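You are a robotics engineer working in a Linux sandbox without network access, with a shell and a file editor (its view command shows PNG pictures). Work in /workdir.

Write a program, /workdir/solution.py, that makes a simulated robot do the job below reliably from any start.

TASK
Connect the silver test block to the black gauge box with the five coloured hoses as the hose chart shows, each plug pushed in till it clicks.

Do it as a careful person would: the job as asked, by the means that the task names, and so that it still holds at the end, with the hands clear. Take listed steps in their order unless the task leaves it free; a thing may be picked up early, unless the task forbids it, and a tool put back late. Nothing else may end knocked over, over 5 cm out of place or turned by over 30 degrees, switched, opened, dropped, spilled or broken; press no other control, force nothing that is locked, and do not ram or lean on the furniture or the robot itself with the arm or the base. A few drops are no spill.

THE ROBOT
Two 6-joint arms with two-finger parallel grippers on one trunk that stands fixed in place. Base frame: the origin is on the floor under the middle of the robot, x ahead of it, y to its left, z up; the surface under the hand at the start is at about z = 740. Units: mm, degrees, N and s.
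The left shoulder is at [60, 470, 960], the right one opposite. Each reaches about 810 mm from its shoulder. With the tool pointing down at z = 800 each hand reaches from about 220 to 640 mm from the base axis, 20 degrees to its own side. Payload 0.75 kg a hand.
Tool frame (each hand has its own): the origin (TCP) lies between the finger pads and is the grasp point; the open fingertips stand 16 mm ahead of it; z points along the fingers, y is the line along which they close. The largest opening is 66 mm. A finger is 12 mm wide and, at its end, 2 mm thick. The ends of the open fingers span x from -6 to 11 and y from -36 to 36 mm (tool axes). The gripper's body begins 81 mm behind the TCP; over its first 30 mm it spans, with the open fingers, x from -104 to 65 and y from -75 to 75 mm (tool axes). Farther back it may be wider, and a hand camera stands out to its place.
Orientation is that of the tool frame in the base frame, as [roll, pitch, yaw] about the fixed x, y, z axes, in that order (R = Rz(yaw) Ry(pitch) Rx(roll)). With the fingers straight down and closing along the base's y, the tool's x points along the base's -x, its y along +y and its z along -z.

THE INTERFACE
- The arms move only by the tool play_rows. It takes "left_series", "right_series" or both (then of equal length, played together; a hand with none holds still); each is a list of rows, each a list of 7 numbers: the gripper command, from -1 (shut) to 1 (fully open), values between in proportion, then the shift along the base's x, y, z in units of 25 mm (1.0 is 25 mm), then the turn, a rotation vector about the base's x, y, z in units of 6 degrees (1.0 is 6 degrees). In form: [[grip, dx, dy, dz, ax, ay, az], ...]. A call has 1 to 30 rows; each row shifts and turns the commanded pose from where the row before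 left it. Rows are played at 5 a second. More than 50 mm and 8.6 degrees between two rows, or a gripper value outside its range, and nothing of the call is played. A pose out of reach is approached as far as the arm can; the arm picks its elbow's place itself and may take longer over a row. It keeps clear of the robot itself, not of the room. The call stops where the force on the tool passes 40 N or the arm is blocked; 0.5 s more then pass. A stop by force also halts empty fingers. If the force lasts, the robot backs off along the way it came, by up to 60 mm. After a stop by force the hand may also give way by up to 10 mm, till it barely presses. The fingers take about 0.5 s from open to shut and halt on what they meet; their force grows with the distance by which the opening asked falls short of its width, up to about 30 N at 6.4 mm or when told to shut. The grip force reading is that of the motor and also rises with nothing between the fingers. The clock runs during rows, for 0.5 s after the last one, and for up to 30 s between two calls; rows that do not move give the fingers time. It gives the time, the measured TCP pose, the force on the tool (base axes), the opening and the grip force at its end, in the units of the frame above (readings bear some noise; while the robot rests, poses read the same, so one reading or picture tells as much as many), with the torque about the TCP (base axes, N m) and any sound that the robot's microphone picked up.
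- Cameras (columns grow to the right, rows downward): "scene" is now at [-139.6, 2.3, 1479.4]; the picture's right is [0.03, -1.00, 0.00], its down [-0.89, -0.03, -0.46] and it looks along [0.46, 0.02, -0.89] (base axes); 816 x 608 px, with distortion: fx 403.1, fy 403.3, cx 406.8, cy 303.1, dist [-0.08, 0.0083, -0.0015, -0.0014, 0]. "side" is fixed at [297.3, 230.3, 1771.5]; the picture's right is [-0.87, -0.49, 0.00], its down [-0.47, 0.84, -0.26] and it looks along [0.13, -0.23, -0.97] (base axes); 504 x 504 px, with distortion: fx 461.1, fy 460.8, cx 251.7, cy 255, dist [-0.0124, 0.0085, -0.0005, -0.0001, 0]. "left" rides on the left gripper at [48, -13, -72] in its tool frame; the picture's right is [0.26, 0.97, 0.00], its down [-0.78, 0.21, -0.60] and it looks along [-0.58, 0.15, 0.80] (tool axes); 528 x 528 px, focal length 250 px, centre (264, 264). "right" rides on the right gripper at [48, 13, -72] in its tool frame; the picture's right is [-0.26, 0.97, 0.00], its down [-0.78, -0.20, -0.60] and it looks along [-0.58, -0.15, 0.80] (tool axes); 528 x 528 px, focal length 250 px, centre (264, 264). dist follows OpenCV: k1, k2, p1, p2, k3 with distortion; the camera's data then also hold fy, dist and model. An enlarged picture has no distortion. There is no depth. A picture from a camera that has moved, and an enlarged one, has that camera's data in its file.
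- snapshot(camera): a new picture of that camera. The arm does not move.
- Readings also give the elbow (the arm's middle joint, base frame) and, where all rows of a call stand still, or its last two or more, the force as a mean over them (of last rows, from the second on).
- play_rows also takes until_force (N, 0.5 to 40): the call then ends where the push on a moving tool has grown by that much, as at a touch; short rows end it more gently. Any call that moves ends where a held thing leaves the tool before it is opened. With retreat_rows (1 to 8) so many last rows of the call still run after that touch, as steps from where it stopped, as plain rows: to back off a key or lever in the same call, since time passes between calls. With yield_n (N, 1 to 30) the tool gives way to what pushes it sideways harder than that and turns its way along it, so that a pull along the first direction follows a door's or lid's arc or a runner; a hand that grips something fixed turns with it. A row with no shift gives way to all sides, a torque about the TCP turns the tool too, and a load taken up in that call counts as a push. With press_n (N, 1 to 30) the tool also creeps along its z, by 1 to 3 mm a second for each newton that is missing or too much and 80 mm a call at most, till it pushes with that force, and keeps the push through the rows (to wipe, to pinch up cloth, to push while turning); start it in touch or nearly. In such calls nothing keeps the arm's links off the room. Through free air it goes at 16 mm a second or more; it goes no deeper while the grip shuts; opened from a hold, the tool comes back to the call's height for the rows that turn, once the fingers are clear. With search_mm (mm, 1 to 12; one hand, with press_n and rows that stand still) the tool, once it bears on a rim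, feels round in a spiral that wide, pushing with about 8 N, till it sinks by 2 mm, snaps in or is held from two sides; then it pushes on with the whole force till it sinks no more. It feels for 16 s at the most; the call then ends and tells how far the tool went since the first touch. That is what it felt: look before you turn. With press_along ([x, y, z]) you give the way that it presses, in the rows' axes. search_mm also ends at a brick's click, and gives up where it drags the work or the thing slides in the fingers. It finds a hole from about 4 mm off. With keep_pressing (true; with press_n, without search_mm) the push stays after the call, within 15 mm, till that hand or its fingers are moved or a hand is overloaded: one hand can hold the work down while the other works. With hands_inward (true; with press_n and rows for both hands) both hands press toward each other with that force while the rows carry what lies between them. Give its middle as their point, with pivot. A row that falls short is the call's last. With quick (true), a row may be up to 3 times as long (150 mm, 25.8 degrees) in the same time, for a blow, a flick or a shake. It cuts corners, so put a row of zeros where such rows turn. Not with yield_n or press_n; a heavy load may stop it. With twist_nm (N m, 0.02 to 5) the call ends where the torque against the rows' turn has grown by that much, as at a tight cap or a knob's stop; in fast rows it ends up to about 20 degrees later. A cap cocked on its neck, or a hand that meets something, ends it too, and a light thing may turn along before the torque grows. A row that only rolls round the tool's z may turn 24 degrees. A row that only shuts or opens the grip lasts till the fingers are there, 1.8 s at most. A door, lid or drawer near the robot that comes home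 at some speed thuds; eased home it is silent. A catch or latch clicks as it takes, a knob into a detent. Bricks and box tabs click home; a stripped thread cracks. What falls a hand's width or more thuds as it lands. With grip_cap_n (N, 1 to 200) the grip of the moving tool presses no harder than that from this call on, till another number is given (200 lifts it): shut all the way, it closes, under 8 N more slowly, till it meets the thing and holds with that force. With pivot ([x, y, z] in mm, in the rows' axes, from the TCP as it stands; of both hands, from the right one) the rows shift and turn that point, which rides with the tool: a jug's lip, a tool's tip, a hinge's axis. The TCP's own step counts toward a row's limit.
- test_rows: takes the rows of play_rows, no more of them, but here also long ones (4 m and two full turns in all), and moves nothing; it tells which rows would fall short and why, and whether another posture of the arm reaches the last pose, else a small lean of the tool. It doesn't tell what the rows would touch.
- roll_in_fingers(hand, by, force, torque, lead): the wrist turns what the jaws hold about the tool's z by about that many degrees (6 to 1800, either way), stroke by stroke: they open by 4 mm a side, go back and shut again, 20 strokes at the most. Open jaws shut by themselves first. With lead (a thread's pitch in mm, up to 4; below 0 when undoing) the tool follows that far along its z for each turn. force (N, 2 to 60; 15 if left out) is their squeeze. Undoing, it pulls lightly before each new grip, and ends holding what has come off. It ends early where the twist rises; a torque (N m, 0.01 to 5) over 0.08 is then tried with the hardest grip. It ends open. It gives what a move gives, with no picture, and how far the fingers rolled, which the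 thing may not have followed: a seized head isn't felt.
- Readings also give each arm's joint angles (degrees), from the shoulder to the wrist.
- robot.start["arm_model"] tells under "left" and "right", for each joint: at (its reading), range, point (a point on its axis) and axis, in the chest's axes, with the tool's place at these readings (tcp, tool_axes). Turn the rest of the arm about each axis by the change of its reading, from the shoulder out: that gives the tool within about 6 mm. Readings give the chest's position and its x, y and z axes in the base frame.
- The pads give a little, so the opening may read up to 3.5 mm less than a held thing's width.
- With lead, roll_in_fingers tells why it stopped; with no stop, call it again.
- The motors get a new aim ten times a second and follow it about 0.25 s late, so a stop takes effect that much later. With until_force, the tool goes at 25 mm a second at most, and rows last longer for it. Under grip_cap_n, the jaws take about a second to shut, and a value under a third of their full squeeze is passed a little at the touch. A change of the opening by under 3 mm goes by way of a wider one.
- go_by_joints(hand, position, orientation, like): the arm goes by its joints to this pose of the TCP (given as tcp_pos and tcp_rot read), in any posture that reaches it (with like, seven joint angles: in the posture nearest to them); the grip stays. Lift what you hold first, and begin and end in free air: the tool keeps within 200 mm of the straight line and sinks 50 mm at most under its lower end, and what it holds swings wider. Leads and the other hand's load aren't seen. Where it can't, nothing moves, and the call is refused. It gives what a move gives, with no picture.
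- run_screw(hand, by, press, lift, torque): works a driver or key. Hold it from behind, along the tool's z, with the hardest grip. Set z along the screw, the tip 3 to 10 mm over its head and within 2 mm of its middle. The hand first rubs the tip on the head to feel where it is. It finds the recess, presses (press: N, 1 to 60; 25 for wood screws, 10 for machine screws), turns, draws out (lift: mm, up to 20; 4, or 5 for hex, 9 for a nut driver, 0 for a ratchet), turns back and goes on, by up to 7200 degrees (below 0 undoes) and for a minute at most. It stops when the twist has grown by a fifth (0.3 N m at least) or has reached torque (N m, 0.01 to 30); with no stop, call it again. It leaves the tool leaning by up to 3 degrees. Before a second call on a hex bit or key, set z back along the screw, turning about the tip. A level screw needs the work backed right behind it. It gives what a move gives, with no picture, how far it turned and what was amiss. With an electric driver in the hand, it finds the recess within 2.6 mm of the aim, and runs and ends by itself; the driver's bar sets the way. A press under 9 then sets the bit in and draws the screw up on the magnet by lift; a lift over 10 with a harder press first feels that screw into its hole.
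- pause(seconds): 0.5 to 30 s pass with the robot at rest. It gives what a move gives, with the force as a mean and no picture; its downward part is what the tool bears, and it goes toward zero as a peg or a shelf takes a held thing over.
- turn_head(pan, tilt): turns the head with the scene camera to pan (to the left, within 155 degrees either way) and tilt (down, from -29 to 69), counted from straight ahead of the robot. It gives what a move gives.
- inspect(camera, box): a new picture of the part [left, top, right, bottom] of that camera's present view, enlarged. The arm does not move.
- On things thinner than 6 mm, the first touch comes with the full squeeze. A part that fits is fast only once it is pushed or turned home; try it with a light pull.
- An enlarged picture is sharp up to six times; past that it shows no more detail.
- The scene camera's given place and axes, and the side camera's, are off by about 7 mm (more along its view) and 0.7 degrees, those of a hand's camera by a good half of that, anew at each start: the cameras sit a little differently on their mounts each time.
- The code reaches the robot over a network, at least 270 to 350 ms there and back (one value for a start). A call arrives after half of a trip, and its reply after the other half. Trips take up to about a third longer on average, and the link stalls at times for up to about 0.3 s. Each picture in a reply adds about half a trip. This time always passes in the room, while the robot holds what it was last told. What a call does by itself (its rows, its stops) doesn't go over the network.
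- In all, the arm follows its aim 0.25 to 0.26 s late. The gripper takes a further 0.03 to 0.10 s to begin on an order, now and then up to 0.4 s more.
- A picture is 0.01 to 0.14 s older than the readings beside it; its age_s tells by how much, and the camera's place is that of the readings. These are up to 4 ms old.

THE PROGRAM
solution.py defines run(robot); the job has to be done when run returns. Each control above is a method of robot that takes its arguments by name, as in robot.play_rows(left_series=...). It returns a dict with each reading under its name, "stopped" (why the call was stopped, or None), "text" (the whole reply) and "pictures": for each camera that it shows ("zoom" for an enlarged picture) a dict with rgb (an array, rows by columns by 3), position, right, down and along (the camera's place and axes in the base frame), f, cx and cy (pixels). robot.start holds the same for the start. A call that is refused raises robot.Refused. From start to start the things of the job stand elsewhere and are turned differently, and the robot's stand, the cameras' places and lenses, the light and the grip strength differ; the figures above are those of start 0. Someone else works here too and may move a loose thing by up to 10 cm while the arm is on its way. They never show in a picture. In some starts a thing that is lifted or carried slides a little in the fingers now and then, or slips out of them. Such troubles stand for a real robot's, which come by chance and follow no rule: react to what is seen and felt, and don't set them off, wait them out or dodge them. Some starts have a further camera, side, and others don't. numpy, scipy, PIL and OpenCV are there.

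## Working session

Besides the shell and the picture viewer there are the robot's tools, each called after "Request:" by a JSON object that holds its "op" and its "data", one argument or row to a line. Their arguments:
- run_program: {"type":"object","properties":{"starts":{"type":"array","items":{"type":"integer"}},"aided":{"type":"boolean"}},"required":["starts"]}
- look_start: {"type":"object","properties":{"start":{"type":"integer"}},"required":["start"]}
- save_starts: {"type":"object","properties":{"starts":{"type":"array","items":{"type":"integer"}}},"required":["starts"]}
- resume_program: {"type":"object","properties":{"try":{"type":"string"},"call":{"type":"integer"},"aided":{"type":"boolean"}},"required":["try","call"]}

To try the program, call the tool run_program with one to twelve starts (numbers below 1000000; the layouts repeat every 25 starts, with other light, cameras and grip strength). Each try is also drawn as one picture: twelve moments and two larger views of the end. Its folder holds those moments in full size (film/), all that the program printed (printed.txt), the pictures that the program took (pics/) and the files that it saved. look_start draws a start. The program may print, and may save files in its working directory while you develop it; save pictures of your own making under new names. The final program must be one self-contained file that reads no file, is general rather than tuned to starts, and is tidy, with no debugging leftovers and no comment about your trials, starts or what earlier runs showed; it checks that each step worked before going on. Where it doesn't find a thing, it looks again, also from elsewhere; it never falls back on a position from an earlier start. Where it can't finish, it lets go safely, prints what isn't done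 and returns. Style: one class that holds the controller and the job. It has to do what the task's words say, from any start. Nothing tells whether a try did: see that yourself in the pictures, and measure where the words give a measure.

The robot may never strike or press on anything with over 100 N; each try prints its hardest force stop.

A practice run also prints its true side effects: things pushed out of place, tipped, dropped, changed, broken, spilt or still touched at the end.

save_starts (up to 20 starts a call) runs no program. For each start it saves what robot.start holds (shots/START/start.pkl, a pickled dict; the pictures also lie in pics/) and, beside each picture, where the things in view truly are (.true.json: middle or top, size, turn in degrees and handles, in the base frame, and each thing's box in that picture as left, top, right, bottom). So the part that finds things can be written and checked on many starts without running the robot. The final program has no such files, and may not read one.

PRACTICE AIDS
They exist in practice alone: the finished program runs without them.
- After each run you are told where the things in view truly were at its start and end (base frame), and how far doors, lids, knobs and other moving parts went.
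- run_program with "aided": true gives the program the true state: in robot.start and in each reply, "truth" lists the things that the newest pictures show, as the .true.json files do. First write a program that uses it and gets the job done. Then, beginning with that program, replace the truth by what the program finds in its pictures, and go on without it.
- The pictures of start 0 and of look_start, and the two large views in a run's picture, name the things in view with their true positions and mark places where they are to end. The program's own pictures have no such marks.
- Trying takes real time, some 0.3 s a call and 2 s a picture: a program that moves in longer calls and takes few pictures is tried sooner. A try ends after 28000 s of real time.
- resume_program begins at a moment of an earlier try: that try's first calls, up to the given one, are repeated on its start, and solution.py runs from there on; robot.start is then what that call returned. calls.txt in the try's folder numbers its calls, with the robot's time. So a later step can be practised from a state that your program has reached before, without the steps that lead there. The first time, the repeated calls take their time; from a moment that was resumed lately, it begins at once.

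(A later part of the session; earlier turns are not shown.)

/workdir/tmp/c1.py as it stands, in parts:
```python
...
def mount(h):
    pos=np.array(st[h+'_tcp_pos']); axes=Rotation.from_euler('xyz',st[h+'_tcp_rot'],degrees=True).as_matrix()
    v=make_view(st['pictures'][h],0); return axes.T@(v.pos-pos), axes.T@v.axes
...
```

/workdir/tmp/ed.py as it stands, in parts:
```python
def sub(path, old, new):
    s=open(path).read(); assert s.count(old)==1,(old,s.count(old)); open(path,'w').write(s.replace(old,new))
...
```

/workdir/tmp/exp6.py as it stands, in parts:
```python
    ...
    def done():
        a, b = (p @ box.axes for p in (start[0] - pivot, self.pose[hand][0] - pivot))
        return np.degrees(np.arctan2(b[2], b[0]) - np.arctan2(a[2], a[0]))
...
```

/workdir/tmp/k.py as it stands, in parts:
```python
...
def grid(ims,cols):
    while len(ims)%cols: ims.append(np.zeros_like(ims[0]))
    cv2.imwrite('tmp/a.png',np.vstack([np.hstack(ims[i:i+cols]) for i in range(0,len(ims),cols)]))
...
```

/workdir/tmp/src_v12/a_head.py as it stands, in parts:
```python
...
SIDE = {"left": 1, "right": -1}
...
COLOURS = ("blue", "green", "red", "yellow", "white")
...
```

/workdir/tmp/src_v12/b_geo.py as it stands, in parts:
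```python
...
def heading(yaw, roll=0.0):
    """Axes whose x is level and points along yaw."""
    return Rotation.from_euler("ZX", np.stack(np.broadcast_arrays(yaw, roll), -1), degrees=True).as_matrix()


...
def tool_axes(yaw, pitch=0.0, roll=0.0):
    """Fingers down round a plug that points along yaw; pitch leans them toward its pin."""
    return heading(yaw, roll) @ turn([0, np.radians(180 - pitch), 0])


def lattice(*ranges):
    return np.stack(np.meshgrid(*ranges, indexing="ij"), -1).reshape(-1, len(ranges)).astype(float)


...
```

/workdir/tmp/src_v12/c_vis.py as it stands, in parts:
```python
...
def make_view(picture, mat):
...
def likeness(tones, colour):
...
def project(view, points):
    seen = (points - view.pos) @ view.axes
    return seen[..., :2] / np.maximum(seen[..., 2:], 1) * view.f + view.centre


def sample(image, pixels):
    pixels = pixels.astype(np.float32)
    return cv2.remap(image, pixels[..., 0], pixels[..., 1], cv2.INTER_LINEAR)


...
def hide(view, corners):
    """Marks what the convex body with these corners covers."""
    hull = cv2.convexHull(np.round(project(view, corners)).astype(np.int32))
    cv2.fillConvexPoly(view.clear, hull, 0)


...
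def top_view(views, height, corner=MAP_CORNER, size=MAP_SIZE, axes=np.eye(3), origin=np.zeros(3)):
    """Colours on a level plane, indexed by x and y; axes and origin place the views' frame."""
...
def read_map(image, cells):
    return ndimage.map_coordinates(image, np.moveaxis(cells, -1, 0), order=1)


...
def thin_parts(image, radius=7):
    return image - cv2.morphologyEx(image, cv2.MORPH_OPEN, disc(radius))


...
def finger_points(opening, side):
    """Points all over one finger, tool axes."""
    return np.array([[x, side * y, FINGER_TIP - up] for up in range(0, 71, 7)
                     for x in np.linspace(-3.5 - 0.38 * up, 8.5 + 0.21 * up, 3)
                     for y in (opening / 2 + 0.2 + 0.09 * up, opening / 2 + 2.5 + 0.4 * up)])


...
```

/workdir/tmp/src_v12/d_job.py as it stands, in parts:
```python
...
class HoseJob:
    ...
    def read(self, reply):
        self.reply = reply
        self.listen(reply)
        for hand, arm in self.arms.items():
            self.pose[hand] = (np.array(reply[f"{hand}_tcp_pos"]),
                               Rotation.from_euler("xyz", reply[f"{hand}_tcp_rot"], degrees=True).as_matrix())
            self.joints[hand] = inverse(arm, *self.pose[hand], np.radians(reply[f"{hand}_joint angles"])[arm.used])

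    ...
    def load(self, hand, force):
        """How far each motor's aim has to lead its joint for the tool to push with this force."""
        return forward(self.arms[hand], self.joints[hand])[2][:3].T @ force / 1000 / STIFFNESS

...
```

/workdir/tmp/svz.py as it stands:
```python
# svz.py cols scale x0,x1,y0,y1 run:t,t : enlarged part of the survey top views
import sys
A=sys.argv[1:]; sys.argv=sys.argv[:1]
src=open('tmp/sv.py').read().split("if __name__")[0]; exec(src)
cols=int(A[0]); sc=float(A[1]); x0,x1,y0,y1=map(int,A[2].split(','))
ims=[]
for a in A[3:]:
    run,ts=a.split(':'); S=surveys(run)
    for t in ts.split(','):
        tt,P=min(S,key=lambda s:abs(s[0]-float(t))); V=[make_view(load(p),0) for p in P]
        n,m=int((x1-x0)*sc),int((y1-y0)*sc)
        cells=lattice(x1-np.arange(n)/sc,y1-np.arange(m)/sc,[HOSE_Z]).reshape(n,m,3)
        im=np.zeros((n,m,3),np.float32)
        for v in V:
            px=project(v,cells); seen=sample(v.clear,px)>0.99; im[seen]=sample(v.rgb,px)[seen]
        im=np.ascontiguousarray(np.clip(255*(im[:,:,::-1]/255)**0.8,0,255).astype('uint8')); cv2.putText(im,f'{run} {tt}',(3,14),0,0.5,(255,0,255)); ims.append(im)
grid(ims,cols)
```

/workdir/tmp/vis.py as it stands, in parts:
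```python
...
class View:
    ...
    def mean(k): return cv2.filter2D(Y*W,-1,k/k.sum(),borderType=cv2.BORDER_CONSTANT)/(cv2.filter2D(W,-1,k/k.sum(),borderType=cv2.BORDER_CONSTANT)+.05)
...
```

View /workdir/tmp/a.png

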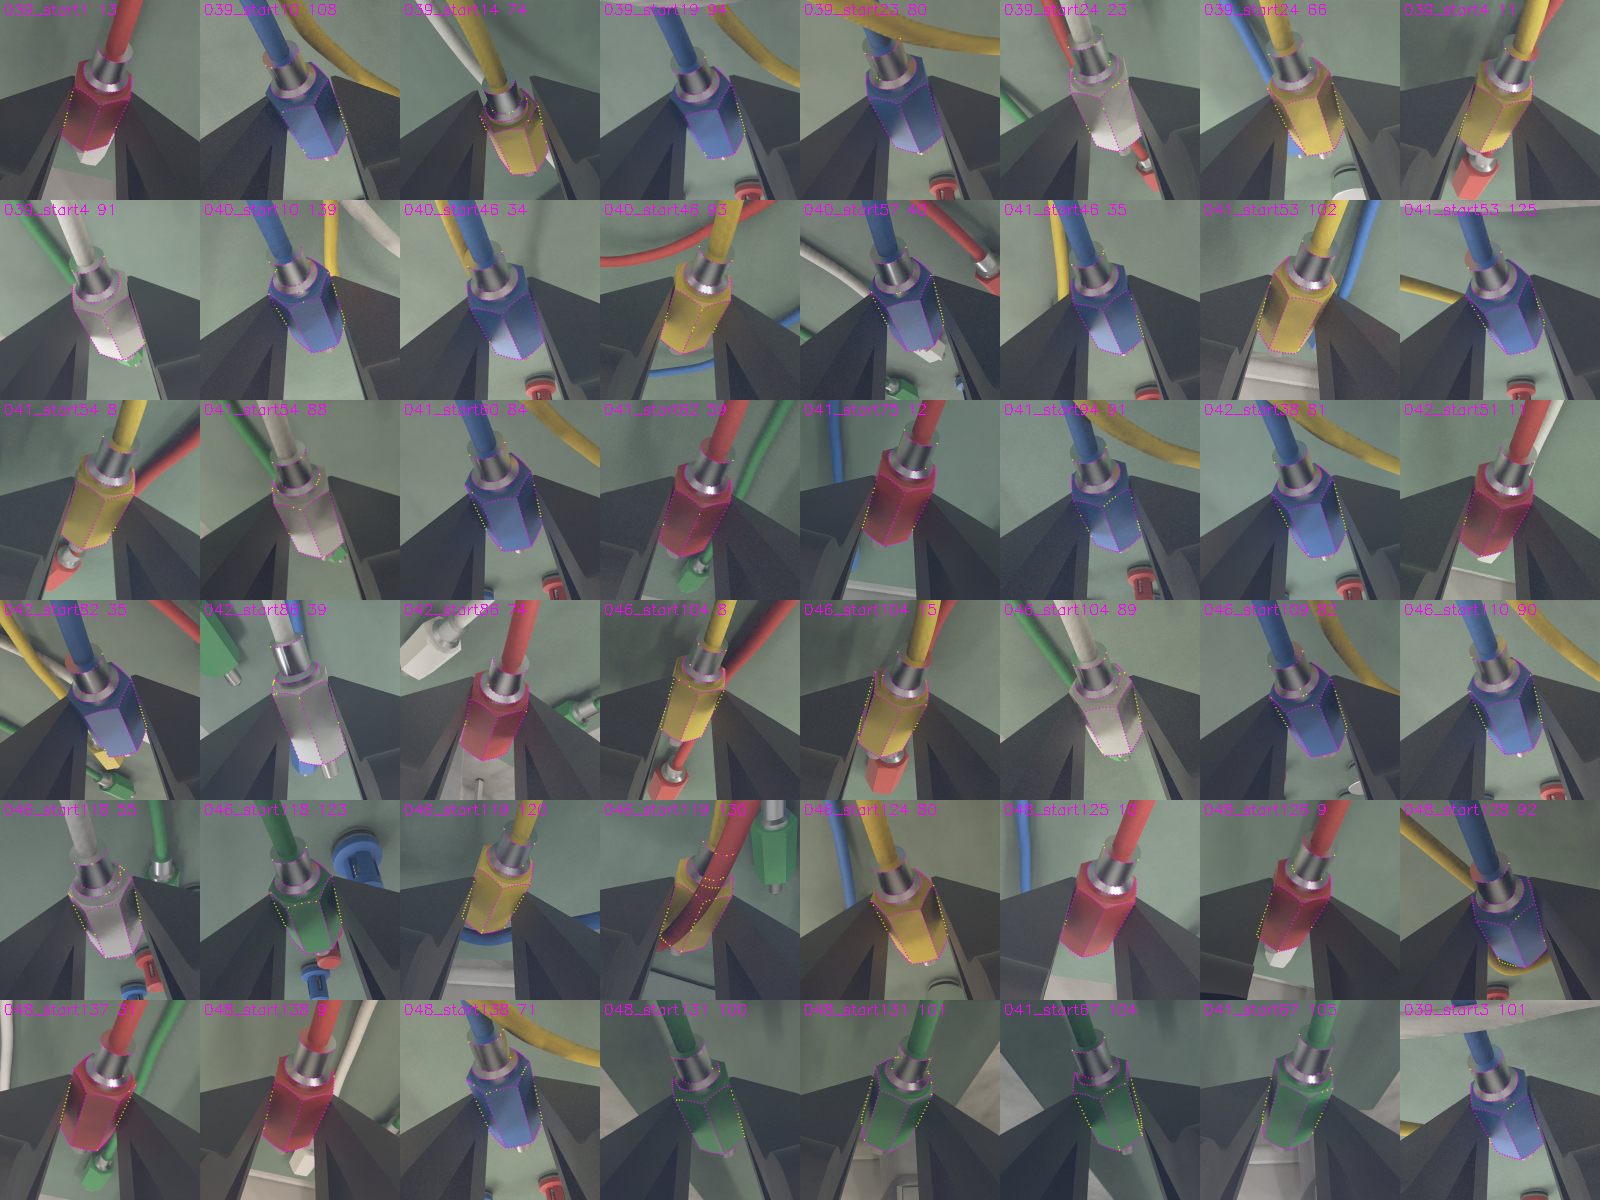

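```bash
cd /workdir && python3 tmp/svz.py 3 0.75 200,600,-320,400 039_start3:490,620 041_start53:585,720 041_start60:380,520 046_start110:380,520 048_start131:520; ls tmp/sc | wc -l; ls tmp/sc | cut -c1-7 | sort | uniq -c | tr '\n' ' '; cat tmp/sv10.py tmp/sv3.py
```

```text
418
     65 024_sta     104 027_sta       6 033_sta      96 039_sta      32 040_sta      45 042_sta       8 044_sta      62 046_sta # cache chosen runs: sv10.py run_start ...
exec(open('tmp/sv.py').read().split("if __name__")[0])
for run in sys.argv[1:]:
    mat=None
    for t,P in surveys(run):
        P=[load(p) for p in P]
        if len(P)<2: continue
        if mat is None: mat=mat_colour(P[1])
        V=[make_view(p,mat) for p in P]
        boxes={h:find_box(V,h) for h in HANDS}
        for v in V: v.rgb=v.rgb.astype('uint8'); v.tones=v.tones.astype('float16'); v.clear=None
        pickle.dump((V,boxes),open(f'tmp/sc/{run}_{t:04.0f}.pkl','wb'))
exec(open('tmp/k.py').read())
def cached(f):
    V,boxes=pickle.load(open(f,'rb'))
    for v in V: v.rgb=v.rgb.astype('float32'); v.tones=v.tones.astype('float32'); v.clear=np.ones(v.rgb.shape[:2],np.float32)
    return V,boxes
```

View /workdir/tmp/a.png

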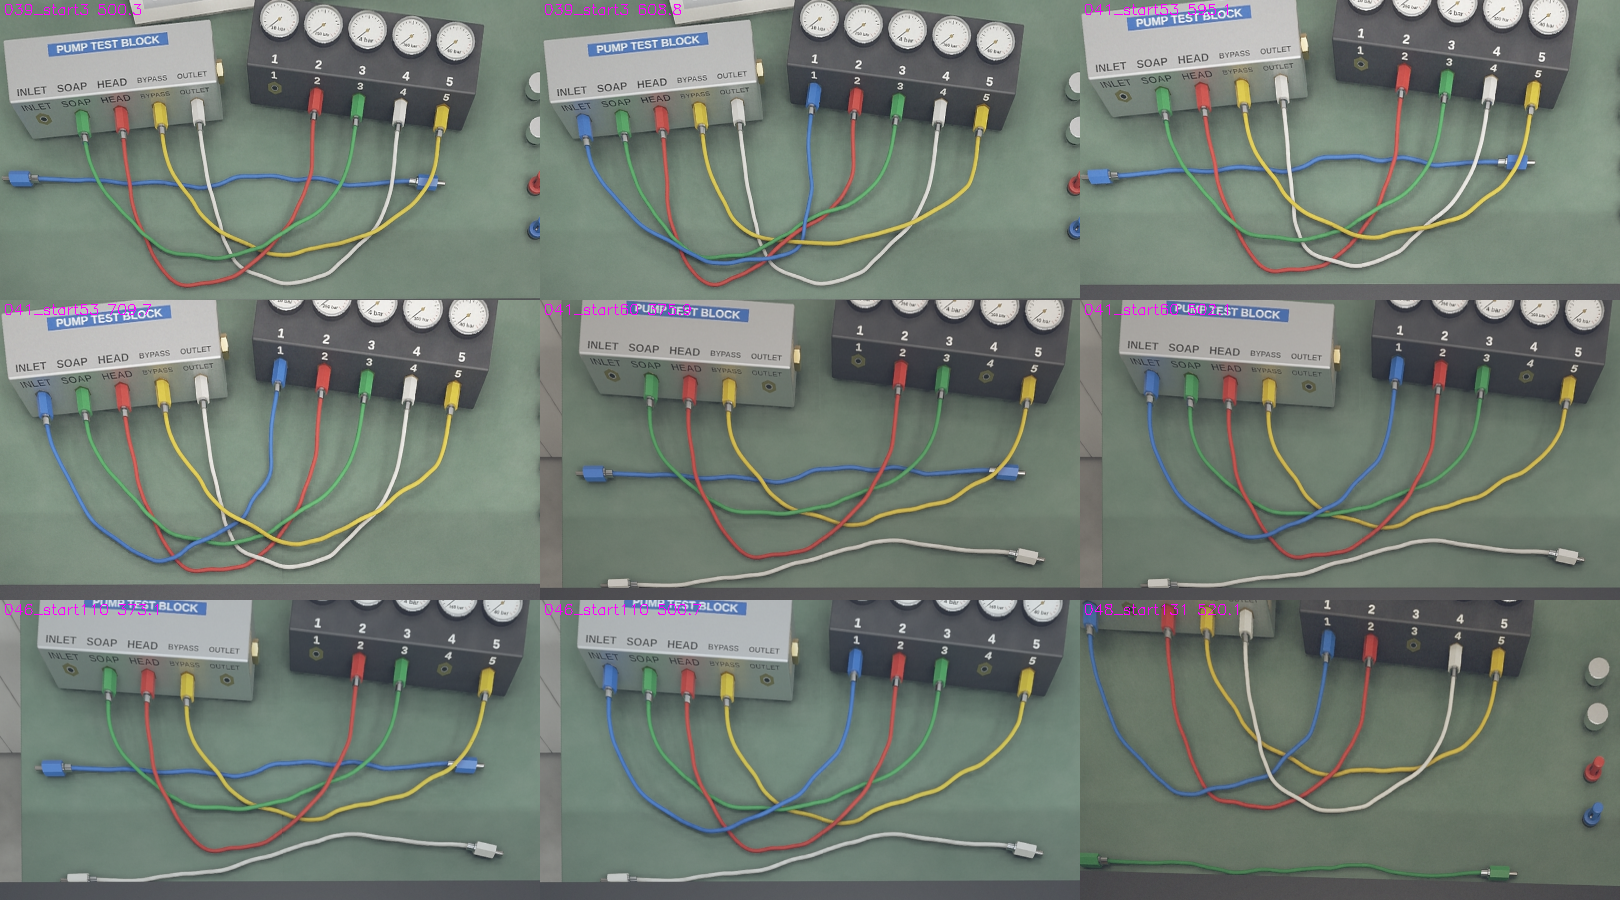

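```bash
cd /workdir && sed -n 1,175p src/c_vis.py && cat tmp/ed.py
```

```text
# ---------------------------------------------------------------- pictures

def log_colours(rgb):
    """Red and blue against green, and the brightness, all as logarithms."""
    logs = np.log(np.maximum(cv2.GaussianBlur(rgb, (0, 0), 1.0) - np.float32([0, 2, 11]), 8))
    return np.dstack([logs[..., 0] - logs[..., 1], logs[..., 2] - logs[..., 1], logs[..., 1]])


def mat_colour(picture):
    """The colour of the green mat, which all other colours of that camera are measured from."""
    tones = log_colours(picture["rgb"].astype(np.float32))[::2, ::2].reshape(-1, 3)
    red, blue, light = tones.T
    tones = tones[(red + blue < -0.25) & (red < -0.02) & (blue < -0.1) & (light > 3.8)]
    mat = np.median(tones, 0)
    for _ in range(3):
        near = tones[np.linalg.norm(tones[:, :2] - mat[:2], axis=1) < 0.08]
        mat = np.r_[np.median(near[:, :2], 0), np.percentile(near[:, 2], 70)]
    return mat.astype(np.float32)


def make_view(picture, mat):
    rgb = picture["rgb"].astype(np.float32)
    axes = np.transpose([picture["right"], picture["down"], picture["along"]])
    return SimpleNamespace(
        rgb=rgb, tones=log_colours(rgb) - mat, clear=np.ones(rgb.shape[:2], np.float32),
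        pos=np.array(picture["position"], float), axes=Rotation.from_matrix(axes).as_matrix(),
        f=picture["f"], centre=np.array([picture["cx"], picture["cy"]]) - 0.5)


def likeness(tones, colour):
    red, blue, light = tones[..., 0], tones[..., 1], tones[..., 2]
    if colour == "red":
        return ramp(red, 0.45, 0.8) * ramp(blue, -0.35, -0.2)
    if colour == "yellow":
        return ramp(-blue, 0.33, 0.65) * ramp(red, 0.85, 0.65) * ramp(red, -0.2, 0)
    if colour == "green":
        return ramp(-0.8 * red - 0.6 * blue, 0.06, 0.26) * ramp(red, 0, -0.08)
    if colour == "blue":
        return ramp(0.83 * blue - 0.55 * red, 0.3, 0.52)
    if colour == "brass":
        return np.clip(-blue / 0.35, -1, 2.5)
    neutral = ramp(np.hypot(red - 0.15, blue - 0.15), 0.17, 0.1)
    return neutral * (ramp(light, 0.15, 0.45) if colour == "bright" else ramp(light, -0.45, 0.05))


def project(view, points):
    seen = (points - view.pos) @ view.axes
    return seen[..., :2] / np.maximum(seen[..., 2:], 1) * view.f + view.centre


def sample(image, pixels):
    pixels = pixels.astype(np.float32)
    return cv2.remap(image, pixels[..., 0], pixels[..., 1], cv2.INTER_LINEAR)


def disc(radius):
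    return cv2.getStructuringElement(cv2.MORPH_ELLIPSE, (2 * round(radius) + 1,) * 2)


def frame_round(view, points, square=False):
    """The box of a camera's plain view that holds these points."""
    pixels = project(view, np.array(points, float))
    size = np.array(view.rgb.shape[1::-1])
    span = np.minimum(np.full(2, max(*np.ptp(pixels, axis=0), 88)) if square else np.ptp(pixels, axis=0), size)
    low = np.clip((pixels.min(0) + pixels.max(0) - span) / 2, 0, size - span)
    return [int(v) for v in np.r_[low, low.astype(int) + span.astype(int)]]


def hide(view, corners):
    """Marks what the convex body with these corners covers."""
    hull = cv2.convexHull(np.round(project(view, corners)).astype(np.int32))
    cv2.fillConvexPoly(view.clear, hull, 0)


# ---------------------------------------------------------------- top views of the bench

def top_view(views, height, corner=MAP_CORNER, size=MAP_SIZE, axes=np.eye(3), origin=np.zeros(3)):
    """Colours on a level plane, indexed by x and y; axes and origin place the views' frame."""
    cells = lattice(np.arange(size[0]) + corner[0], np.arange(size[1]) + corner[1], [height])
    cells = ((cells - origin) @ axes).reshape(*size, 3)
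    tones = np.zeros((*size, 3), np.float32)
    for view in views:
        pixels = project(view, cells)
        seen = sample(view.clear, pixels) > 0.99
        tones[seen] = sample(view.tones, pixels)[seen]
    return tones


def read_map(image, cells):
    return ndimage.map_coordinates(image, np.moveaxis(cells, -1, 0), order=1)


def box_marks(hand):
    """Height, colour, place from the middle socket and weight of what marks out a box."""
    row = np.c_[np.zeros(5), SOCKET_PITCH[hand] * np.arange(-2, 3)]
    circle = heading(range(0, 360, 30))[:, :2, 0]

    def rings(middles, radius):
        return (middles[:, None] + radius * circle).reshape(-1, 2)

    marks = [(SOCKET_Z, "brass", rings(row, 7), 0.3), (SOCKET_Z, "brass", rings(row, 14), -0.3)]
    if hand == "right":
        dials = row + DIAL[:2]
        return marks + [(SOCKET_Z + DIAL[2], "bright", rings(dials, 18), 1),
                        (SOCKET_Z + DIAL[2], "bright", rings(dials, 28), -1)]
    return marks + [(BENCH + 66, "blue", lattice([55, 67], range(-72, 73, 6)), 1),
                    (BENCH + 66, "blue", lattice([49, 73], range(-72, 73, 6)), -0.6),
                    (BENCH + 66, "blue", lattice([57, 65], [-86, -80, 80, 86]), -0.5),
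                    (BENCH + 66, "blue", lattice([57, 65], [-72, -67, 67, 72]), 0.5),
                    (BENCH + 66, "white", lattice([25, 35, 45], range(-120, 121, 20)), 0.3)]


def find_box(views, hand):
    """The middle socket and the axes of the box that this hand serves, or None."""
    marks = box_marks(hand)
    planes = {height: top_view(views, height) for height, *_ in marks}
    layers = [(likeness(planes[height], colour), spots, weight / len(spots))
              for height, colour, spots, weight in marks]
    coarse = [cv2.GaussianBlur(image, (0, 0), 2)[::3, ::3] for image, *_ in layers]
    best = (-np.inf,)
    for yaw in range(-45, 46, 3):
        total = 0
        for image, (_, spots, weight) in zip(coarse, layers):
            kernel = np.zeros((121, 121), np.float32)
            np.add.at(kernel, tuple(np.round(spots @ heading(yaw)[:2, :2].T / 3 + 60).astype(int).T), weight)
            total = total + cv2.filter2D(image, -1, kernel, borderType=cv2.BORDER_CONSTANT)
        best = max(best, (total.max(), *3 * np.array(np.unravel_index(total.argmax(), total.shape)), yaw))
    pose = np.array(best[1:], float)
    for step in (1.5, 1.0, 0.5, 0.25):
        poses = pose + step * lattice(*[range(-2, 3)] * 3) * [1, 1, 0.6]
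        rots = heading(-poses[:, 2])[:, :2, :2]
        total = sum(weight * read_map(image, spots @ rots + poses[:, None, :2]).sum(1)
                    for image, spots, weight in layers)
        pose = poses[total.argmax()]
    note("box", hand, pose[:2] + MAP_CORNER, pose[2], best[0], total.max())  #dbg
    if total.max() < 0.6:
        return None
    return SimpleNamespace(pos=np.r_[pose[:2] + MAP_CORNER, SOCKET_Z], axes=heading(pose[2]))


def thin_parts(image, radius=7):
    return image - cv2.morphologyEx(image, cv2.MORPH_OPEN, disc(radius))


def find_plugs(image, corner):
    """Thick blobs of one colour with a hose behind them, the most plug-like first."""
    thin = thin_parts(image)
    image = (image + cv2.morphologyEx(image, cv2.MORPH_CLOSE, disc(6))) / 2
    blurred = cv2.GaussianBlur(image, (0, 0), 5) - cv2.GaussianBlur(image, (0, 0), 16)
    peaks = np.argwhere((blurred == ndimage.maximum_filter(blurred, 13)) & (blurred > 0.3))
    yaws = np.arange(-180, 180, 5)
    rots = heading(-yaws)[:, :2, :2]
    core, flanks = lattice(range(-11, 12, 4), [-6, -2, 2, 6]), lattice(range(-11, 12, 4), [-12.5, 12.5])
    ends = lattice([-18, 18], [-6, -3, 3, 6])
    behind = lattice(range(-30, -61, -6), np.linspace(-1, 1, 15))
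    behind[:, 1] *= 0.55 * (-behind[:, 0] - 22)
    plugs = []
    for peak in sorted(peaks, key=lambda cell: -blurred[tuple(cell)])[:25]:
        middles = peak + lattice(*[range(-4, 5, 2)] * 2)

        def seen(spots, where=image):
            return read_map(where, (spots @ rots)[None] + middles[:, None, None])

        hose = seen(behind, thin).reshape(len(middles), len(yaws), -1, 15).max(-1).mean(-1)
        shape = seen(core).mean(-1) - 0.7 * seen(flanks).mean(-1) - 0.5 * seen(ends).mean(-1)
        score = shape + 0.4 * hose
        i, j = np.unravel_index(score.argmax(), score.shape)
        if shape[i, j] > 0.3:
            plugs.append(SimpleNamespace(pos=np.r_[middles[i] + corner, LYING_Z], yaw=float(yaws[j]),
                                         score=score[i, j], hose=hose[i, j]))
    return sorted(plugs, key=lambda plug: -plug.score)


def cell_of(places):
    """Map indices of places on the bench."""
def sub(path, old, new):
    s=open(path).read(); assert s.count(old)==1,(old,s.count(old)); open(path,'w').write(s.replace(old,new))
def cut(path, start, end, new):
    s=open(path).read(); i=s.index(start); j=s.index(end,i); open(path,'w').write(s[:i]+new+s[j:])
H,G,V,J,D='src/a_head.py','src/b_geo.py','src/c_vis.py','src/d_job.py','src/dev.py'
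```

```bash
cd /workdir && cat > tmp/h1.py <<'E'
# other colours at the held plug's front, for the first hold after each lift
exec(open('tmp/k.py').read())
import re,collections
num=lambda s:[float(x) for x in re.findall(r'-?\d+\.?\d*(?:e-?\d+)?',s)]
out=[]
for r in sorted(sum((glob.glob(f'runs/{x}_start*') for x in sys.argv[1:]),[])):
    am,log=pickle.load(open(r+'/log.pkl','rb'))
    Z=sorted(glob.glob(r+'/pics/*_zoom.png'),key=lambda p:int(p.split('/')[-1].split('_')[0]))
    pics=collections.defaultdict(list); k=0; t=0; last=None
    for n,kw,rec in log:
        if 't' in rec and n=='play_rows': t=rec['t']; last=rec
        if n=='inspect':
            if kw['camera']!='scene' and k<len(Z): pics[kw['camera'],round(t,1)].append((dict(rec['pics']['zoom'],file=Z[k]),last))
            k+=1
    L=open(r+'/dbg.txt',errors='ignore').read().split('\n'); mount={}; mat={}; done=collections.Counter(); lying=set(); col=None
    for i,l in enumerate(L):
        w=l.split()
        if len(w)<3: continue
        if w[1]=='mount': v=num(l.split(w[2])[1]); mount[w[2]]=np.array(v[:3]); mat[w[2]]=np.float32(v[-3:])
        if '==== connect' in l: col=w[3]
        if w[1]=='lying': lying.add(w[2])
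        if w[1]=='RESULT' and 'click True' in l: done[w[2]]+=1
        if w[1]=='held' and w[2] in lying and col:
            h=w[2]; lying.discard(h); P=pics.get((h,float(w[0])))
            if not P: continue
            p,rec=P[0]; p=dict(p,rgb=cv2.imread(p['file'])[:,:,::-1]); v=make_view(p,mat[h])
            ax=Rotation.from_euler('xyz',rec[h+'_tcp_rot'],degrees=True).as_matrix()
            v.axes=ax.T@v.axes; v.pos=np.array([48,-13*SIDE[h],-72.])-mount[h]
            pos=np.array(num(l.split('[')[1])[:3]); pitch=num(l.split('pitch')[1])[0]; axes=tool_axes(0,pitch).T
            pts=pos+lattice(range(0,25,2),range(-6,7,2),[8])@axes.T
            px=project(v,pts[None])
            T=sample(v.tones,px)[0]
            s={c:(likeness(T,c)>0.5).mean() for c in COLOURS if c!=col}
            c=max(s,key=lambda c:s[c]*(done[c]>0)); c2=max(s,key=s.get)
            out.append((s[c]*(done[c]>0),c,s[c2],c2,r[5:],w[0],col,h,L[i+1].split()[-1]))
print(len(out))
for o in sorted(out,reverse=True)[:16]: print('%.2f'%o[0],*o[1:2],*o[4:])
print()
for o in sorted(out,key=lambda o:-o[2])[:16]: print('%.2f'%o[2],*o[3:])
E
time python3 tmp/h1.py 041 042 046 048
```

```text
550
0.67 white 046_start111 349.2 blue right o065
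0.60 white 046_start107 707.4 blue left o130
0.60 white 042_start68 662.0 blue left o124
0.60 white 041_start94 760.2 green left o136
0.59 white 046_start109 392.4 blue left o083
0.59 white 046_start102 495.4 blue left o093
0.59 white 042_start65 273.4 blue left o056
0.59 white 041_start64 180.5 blue left o037
0.58 white 046_start109 570.0 green left o118
0.57 white 046_start111 629.7 red left o120
0.56 white 048_start140 262.7 blue left o049
0.56 white 046_start111 704.7 red left o132
0.56 white 041_start94 716.6 green left o125
0.56 white 041_start94 538.9 blue left o090
0.55 white 046_start111 504.6 green left o098
0.55 white 041_start67 540.0 green left o115

0.67 white 046_start111 349.2 blue right o065
0.62 white 046_start110 424.8 blue left o089
0.60 white 041_start94 760.2 green left o136
0.60 white 042_start68 662.0 blue left o124
0.60 white 046_start107 707.4 blue left o130
0.59 white 041_start64 180.5 blue left o037
0.59 white 042_start65 273.4 blue left o056
0.59 white 046_start102 495.4 blue left o093
0.59 white 046_start109 392.4 blue left o083
0.59 white 048_start130 186.4 blue left o036
0.59 white 048_start130 288.8 red left o056
0.58 white 046_start102 60.4 yellow left o013
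0.58 white 046_start109 570.0 green left o118
0.57 white 041_start41 382.8 blue left o080
0.57 white 041_start58 439.4 blue left o070
0.57 white 042_start52 50.0 yellow left o011
real	0m12.582s
user	0m11.240s
sys	0m0.919s
```

```bash
cd /workdir && python3 - <<'E'
exec(open('tmp/ed.py').read())
sub('tmp/h1.py',"            px=project(v,pts[None])\n            T=sample(v.tones,px)[0]\n","            px=project(v,pts[None])\n            for side in (1,-1): hide(v,finger_points(rec[h+'_finger_gap'],side))\n            T=sample(v.tones*v.clear[...,None],px)[0]\n")
E
python3 tmp/h1.py 041 042 046 048; sed -n '/^def finger_points/,/^def fit_fingers/p' src/c_vis.py
```

```text
550
0.67 white 046_start111 349.2 blue right o065
0.60 white 046_start107 707.4 blue left o130
0.60 white 042_start68 662.0 blue left o124
0.60 white 041_start94 760.2 green left o136
0.59 white 046_start109 392.4 blue left o083
0.59 white 046_start102 495.4 blue left o093
0.59 white 042_start65 273.4 blue left o056
0.59 white 041_start64 180.5 blue left o037
0.58 white 046_start109 570.0 green left o118
0.57 white 046_start111 629.7 red left o120
0.56 white 048_start140 262.7 blue left o049
0.56 white 046_start111 704.7 red left o132
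0.56 white 041_start94 716.6 green left o125
0.56 white 041_start94 538.9 blue left o090
0.55 white 046_start111 504.6 green left o098
0.54 white 048_start144 792.7 green left o105

0.67 white 046_start111 349.2 blue right o065
0.62 white 046_start110 424.8 blue left o089
0.60 white 041_start94 760.2 green left o136
0.60 white 042_start68 662.0 blue left o124
0.60 white 046_start107 707.4 blue left o130
0.59 white 041_start64 180.5 blue left o037
0.59 white 042_start65 273.4 blue left o056
0.59 white 046_start102 495.4 blue left o093
0.59 white 046_start109 392.4 blue left o083
0.58 white 046_start102 60.4 yellow left o013
0.58 white 046_start109 570.0 green left o118
0.57 white 041_start41 382.8 blue left o080
0.57 white 041_start58 439.4 blue left o070
0.57 white 042_start65 52.9 red left o012
0.57 white 046_start111 629.7 red left o120
0.56 white 041_start94 538.9 blue left o090
def finger_points(opening, side):
    """Points all over one finger, tool axes."""
    return np.array([[x, side * y, FINGER_TIP - up] for up in range(0, 71, 7)
                     for x in np.linspace(-3.5 - 0.38 * up, 8.5 + 0.21 * up, 3)
                     for y in (opening / 2 + 0.2 + 0.09 * up, opening / 2 + 2.5 + 0.4 * up)])


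def hand_points(opening):
    """Points of both fingers and of the gripper's body, tool axes."""
    return np.vstack([finger_points(opening, 1), finger_points(opening, -1),
                      lattice([-20, 20], [-75, 75], [-81]), lattice([-104, 65], [-22, 22], [-81])])


def drawn(view, outline, pos, axes):
    """An outline's points, their pixels, their normals in the picture, and which are on the rim."""
    points, tangents, outward = outline(axes.T @ (view.pos - pos))
    pixels = project(view, points @ axes.T + pos)
    tangents = unit(project(view, (points + 0.1 * tangents) @ axes.T + pos) - pixels)
    normals = np.c_[-tangents[:, 1], tangents[:, 0]]
    side = np.sum((project(view, (points + 0.1 * outward) @ axes.T + pos) - pixels) * normals, 1)
    return points, pixels, normals * np.where(side < 0, -1, 1)[:, None], outward.any(1)


def find_edges(view, mask, pixels, normals, rim, span, trust):
    """The best edge within span pixels of each point, and how sure it is; trust if off the mask's."""
    offsets = np.arange(-span - 5, span + 6.0)
    lines = pixels[:, None] + offsets[:, None] * normals[:, None]
    sideways = (normals[:, ::-1] * [1, -1])[:, None]
    profile = np.mean([sample(view.rgb, lines + k * sideways) for k in (-3, -1.5, 0, 1.5, 3)], 0)
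    inside = np.mean([sample(mask, lines + k * sideways) for k in (-2, 0, 2)], 0)
    clear = ndimage.minimum_filter1d(sample(view.clear, lines), 9, axis=1)
    slope = np.linalg.norm(ndimage.gaussian_filter1d(profile, 1.0, axis=1, order=1, mode="nearest"), axis=2)
    within, beyond = ((np.roll(inside, 3 * k, 1) + np.roll(inside, 4 * k, 1)) / 2 for k in (1, -1))
    fitting = np.where(rim[:, None], np.clip(1.5 * (within - beyond), trust, 1), 1)
    peak = (slope >= np.roll(slope, 1, 1)) & (slope >= np.roll(slope, -1, 1)) & (abs(offsets) <= span)
    sure = slope / (slope + 1.5) * fitting * peak * clear
    i = np.arange(len(pixels))
    j = np.clip((sure * (1 - 0.5 * (offsets / (span + 6)) ** 2)).argmax(1), 1, len(offsets) - 2)
    a, b, c = slope[i, j - 1], slope[i, j], slope[i, j + 1]
    shift = offsets[j] + np.clip(0.5 * (a - c) / np.minimum(a - 2 * b + c, -1e-6), -0.5, 0.5)
    return pixels + shift[:, None] * normals, sure[i, j]


def places_round(view, pos, reach, depths):
    """A grid of places across the line of sight to pos."""
    steps = np.arange(-reach, reach + 0.1, 1.0)
    return pos + lattice(steps, steps, depths) @ (turn_onto(view.axes[:, 2], unit(pos - view.pos)) @ view.axes).T


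def best_overlap(view, outline, mask, pos, axes, reach, depths=(-6, 0, 6)):
    """The place within reach of pos where the outline's rim best encloses the mask."""
    points, _, normals, rim = drawn(view, outline, pos, axes)
    places = places_round(view, pos, reach, depths)
    pixels = project(view, places[:, None] + points[rim] @ axes.T)
    margin = normals[rim] * 1.1 * view.f / ((pos - view.pos) @ view.axes[:, 2])
    inner, outer = pixels - margin, pixels + margin
    step = np.clip(sample(mask, inner) - sample(mask, outer), -1, 1)
    return places[(step * sample(view.clear, inner) * sample(view.clear, outer)).sum(1).argmax()]


def edge_maps(view, blur):
    """For each of twelve directions, how near each pixel is to an edge that faces that way."""
    smooth = cv2.GaussianBlur(view.rgb, (0, 0), 1.3)
    by_row, by_column = np.gradient(smooth, axis=(0, 1))
    xx, xy, yy = ((a * b).sum(2) for a, b in ((by_column, by_column), (by_column, by_row), (by_row, by_row)))
    maps = []
    for angle in np.radians(range(0, 360, 30)):
        power = np.maximum(2 * ((xx - yy) * np.cos(angle) + 2 * xy * np.sin(angle)) - xx - yy, 0).astype(np.float32)
        maps.append(cv2.GaussianBlur(cv2.dilate(power / (power + 1.5), disc(blur)), (0, 0), blur) * view.clear)
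    return np.array(maps)


def fit(view, outline, mask, pos, axes, spread, reach=0, spans=(1.6, 1.0, 0.6, 0.35, 0.25), trust=0.0):
    """Fits an outline to the picture; spread is how far off (mm, degrees) pos and axes may be."""
    prior = 1 / np.r_[spread[:3], np.radians(spread[3:])] ** 2
    first_pos, first_axes = pos, axes
    if reach:
        pos = best_overlap(view, outline, mask, pos, axes, reach)
    scale = view.f / ((pos - view.pos) @ view.axes[:, 2])
    for span in np.maximum(np.round(scale * np.array(spans)), 3):
        points, pixels, normals, rim = drawn(view, outline, pos, axes)
        edges, sure = find_edges(view, mask, pixels, normals, rim, span, trust)

        def misses(change):
            moved = points @ (axes @ turn(change[3:])).T + pos + first_axes @ change[:3]
            return np.sum((project(view, moved) - edges) * normals, 1)

        for _ in range(5):
            miss = misses(np.zeros(6))
            jacobian = np.transpose([(misses(1e-4 * e) - miss) / 1e-4 for e in np.eye(6)])
            weight = 0.3 * sure / (max(0.5, span / 6) ** 2 + miss ** 2)
            strayed = np.r_[first_axes.T @ (pos - first_pos), turn_between(np.eye(3), first_axes.T @ axes)]
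            normal = jacobian.T @ (jacobian * weight[:, None]) + np.diag(prior)
            change = -np.linalg.solve(normal, jacobian.T @ (weight * miss) + prior * strayed)
            pos, axes = pos + first_axes @ change[:3], axes @ turn(change[3:])
    support = sure / (1 + (misses(np.zeros(6)) / 0.8) ** 2)
    shown = sample(view.clear, pixels[None]).mean()
    if DEV: return SimpleNamespace(pos=pos, axes=axes, shown=shown, quality=support.mean() / max(shown, 0.3), points=points, support=support, sd=np.sqrt(np.diag(np.linalg.inv(normal))))  #dbg
    return SimpleNamespace(pos=pos, axes=axes, shown=shown, quality=support.mean() / max(shown, 0.3))


def fit_fingers(view):
```

```bash
cd /workdir && sed -i "s/for c in COLOURS if c!=col}/for c in COLOURS[:4] if c!=col}/" tmp/h1.py && python3 tmp/h1.py 039 040 041 042 046 048
```

```text
820
0.34 red 042_start51 209.8 blue right o039
0.31 blue 040_start55 269.9 red right o055
0.30 red 039_start1 200.7 blue right o041
0.30 blue 048_start130 288.8 red right o055
0.30 blue 046_start119 720.6 yellow left o120
0.29 red 041_start75 324.3 yellow right o068
0.29 red 041_start53 513.5 yellow right o101
0.27 red 048_start126 173.2 blue right o030
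0.26 red 048_start147 238.7 yellow right o037
0.24 red 046_start124 507.3 blue right o102
0.24 red 046_start118 679.7 green right o123
0.24 blue 040_start57 594.8 white right o109
0.22 green 048_start144 945.2 yellow left o134
0.20 red 048_start144 905.3 yellow left o126
0.20 red 048_start125 283.0 yellow right o051
0.20 blue 039_start4 399.7 red left o069

0.41 blue 042_start72 302.8 red left o052
0.38 blue 040_start47 215.8 red left o040
0.38 blue 042_start72 231.8 red left o042
0.37 green 048_start143 309.9 red right o052
0.34 red 041_start59 333.4 blue right o057
0.34 red 042_start51 209.8 blue right o039
0.34 blue 042_start72 267.1 red left o047
0.31 blue 040_start55 269.9 red right o055
0.30 red 039_start1 200.7 blue right o041
0.30 blue 046_start108 279.3 red right o041
0.30 blue 046_start119 720.6 yellow left o120
0.30 blue 048_start130 288.8 red right o055
0.29 red 041_start53 513.5 yellow right o101
0.29 red 041_start62 54.1 yellow right o013
0.29 red 041_start75 324.3 yellow right o068
0.27 blue 042_start51 134.0 red right o023
```

```bash
cd /workdir && cat > tmp/h2.py <<'E'
# crowding by connected hoses at each entry
exec(open('tmp/k.py').read())
import re,collections
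num=lambda s:[float(x) for x in re.findall(r'-?\d+\.?\d*(?:e-?\d+)?',s)]
out=[]; ims=[]
for r in sorted(sum((glob.glob(f'runs/{x}_start*') for x in sys.argv[1:]),[])):
    am,log=pickle.load(open(r+'/log.pkl','rb'))
    Z=sorted(glob.glob(r+'/pics/*_zoom.png'),key=lambda p:int(p.split('/')[-1].split('_')[0]))
    pics=collections.defaultdict(list); k=0; t=0; last=None
    for n,kw,rec in log:
        if 't' in rec and n=='play_rows': t=rec['t']; last=rec
        if n=='inspect':
            if kw['camera']!='scene' and k<len(Z): pics[kw['camera'],round(t,1)].append((dict(rec['pics']['zoom'],file=Z[k]),last))
            k+=1
    L=open(r+'/dbg.txt',errors='ignore').read().split('\n'); mount={}; mat={}; done=collections.Counter(); spot=set(); col=None; cur={}
    for i,l in enumerate(L):
        w=l.split()
        if len(w)<3: continue
        if w[1]=='mount': v=num(l.split(w[2])[1]); mount[w[2]]=np.array(v[:3]); mat[w[2]]=np.float32(v[-3:])
        if '==== connect' in l: col=w[3]; cur={}
        if w[1]=='spot': spot.add(w[2])
        if w[1]=='RESULT' and 'click True' in l:
            done[w[2]]+=1
            if w[3] in cur: cur[w[3]].append('+')
        if w[1]=='lying' and w[2] in spot and col:
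            h=w[2]; spot.discard(h); P=pics.get((h,float(w[0]))); conn=[c for c in COLOURS if done[c]>0 and c!=col]
            if not P or not conn: continue
            p,rec=P[0]; p=dict(p,rgb=cv2.imread(p['file'])[:,:,::-1]); v=make_view(p,mat[h])
            ax=Rotation.from_euler('xyz',rec[h+'_tcp_rot'],degrees=True).as_matrix()
            pos=v.pos-ax@np.array([48,-13*SIDE[h],-72.])
            v.axes=ax.T@v.axes; v.pos=np.array([48,-13*SIDE[h],-72.])-mount[h]
            for side in (1,-1): hide(v,finger_points(rec[h+'_finger_gap'],side))
            P0=np.array(num(l.split('[')[1])[:3]); yaw=num(l.split('yaw')[1])[0]; corner=np.round(P0[:2])-120
            tones=top_view([v],P0[2],corner,(240,240),ax,pos)
            others=np.max([thin_parts(likeness(tones,c),12) for c in conn],0)
            rot=heading(yaw)[:2,:2].T; beside=lattice(range(-12,9,2),np.r_[-19:-7,8:20])
            cr=[int((read_map(others,(beside+[a,0])@rot+P0[:2]-corner)>0.5)@(20-abs(beside[:,1]))) for a in (0,12,24,36,48)]
            if max(cr[:3])>40:
                o=[r[5:],w[0],col,h,cr]; out.append(o); cur[h]=o
                v.tones=v.rgb; im=top_view([v],P0[2],corner,(240,240),ax,pos); M=cv2.getRotationMatrix2D((120,120),180-yaw,1.6); M[:,2]+=[-40,-20]
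                im=cv2.warpAffine(np.clip(255*(im[:,:,::-1]/255)**.7,0,255).astype('uint8'),M,(160,170)); cv2.putText(im,str(len(out)),(3,14),0,0.5,(255,0,255)); ims.append(im)
for i,o in enumerate(out): print(i+1,*o)
grid(ims,10)
E
python3 tmp/h2.py 039 040 041 042 046 048
```

```text
1 039_start1 290.2 yellow left [308, 0, 0, 0, 0] +
2 039_start10 472.5 blue right [280, 315, 112, 0, 0] +
3 039_start13 350.9 blue right [345, 227, 0, 0, 0]
4 039_start13 508.8 blue right [177, 0, 0, 0, 0] +
5 039_start14 334.1 yellow right [154, 371, 315, 22, 0] +
6 039_start18 437.3 white right [158, 7, 0, 0, 0]
7 039_start18 752.8 red right [42, 32, 11, 0, 0]
8 039_start19 473.3 blue right [375, 270, 7, 0, 0] +
9 039_start23 349.8 blue right [330, 3, 0, 0, 0] +
10 039_start24 285.5 yellow right [0, 12, 267, 198, 0] +
11 039_start3 509.1 blue right [0, 34, 479, 552, 95] +
12 039_start4 266.5 blue right [363, 15, 0, 0, 0] +
13 039_start4 380.3 red left [0, 185, 613, 353, 0] +
14 040_start10 372.6 blue right [290, 323, 222, 0, 0]
15 040_start10 529.1 blue right [340, 309, 13, 0, 0]
16 040_start10 615.1 blue right [456, 95, 1, 12, 0]
17 040_start10 653.7 blue left [0, 0, 78, 312, 156] +
18 040_start10 653.7 blue right [410, 545, 308, 248, 429]
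19 040_start10 759.4 blue right [88, 1, 0, 0, 0] +
20 040_start46 535.1 yellow left [226, 122, 280, 279, 7] +
21 040_start59 748.6 green right [115, 12, 6, 11, 0]
22 041_start46 367.8 yellow left [64, 11, 0, 0, 0] +
23 041_start53 480.1 yellow left [0, 0, 132, 114, 0] +
24 041_start53 605.0 blue right [0, 263, 506, 374, 100] +
25 041_start59 426.9 red left [149, 3, 0, 0, 0] +
26 041_start59 546.8 yellow left [190, 10, 0, 0, 0] +
27 041_start60 386.0 blue right [297, 326, 267, 0, 0] +
28 041_start94 510.6 blue right [366, 154, 0, 0, 0] +
29 042_start38 354.2 blue right [443, 312, 6, 0, 0] +
30 042_start48 359.0 blue right [274, 0, 0, 0, 0] +
31 042_start51 303.3 yellow left [289, 0, 0, 0, 0] +
32 046_start104 534.3 blue right [186, 0, 0, 0, 0]
33 046_start109 364.5 blue right [259, 497, 256, 25, 0] +
34 046_start110 393.7 blue right [284, 338, 211, 0, 0] +
35 046_start111 599.4 red right [281, 0, 0, 0, 0] +
36 046_start114 496.4 red left [0, 111, 119, 163, 174] +
37 046_start118 649.3 green right [28, 461, 684, 472, 192] +
38 046_start119 695.9 yellow left [50, 345, 483, 346, 47]
39 046_start119 776.8 yellow left [23, 292, 447, 177, 0]
40 048_start126 262.6 yellow left [276, 0, 0, 0, 0] +
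41 048_start128 455.6 blue right [79, 345, 525, 351, 10]
42 048_start138 359.8 blue right [356, 238, 0, 0, 0] +
43 048_start144 927.5 yellow left [99, 0, 0, 0, 0]
```

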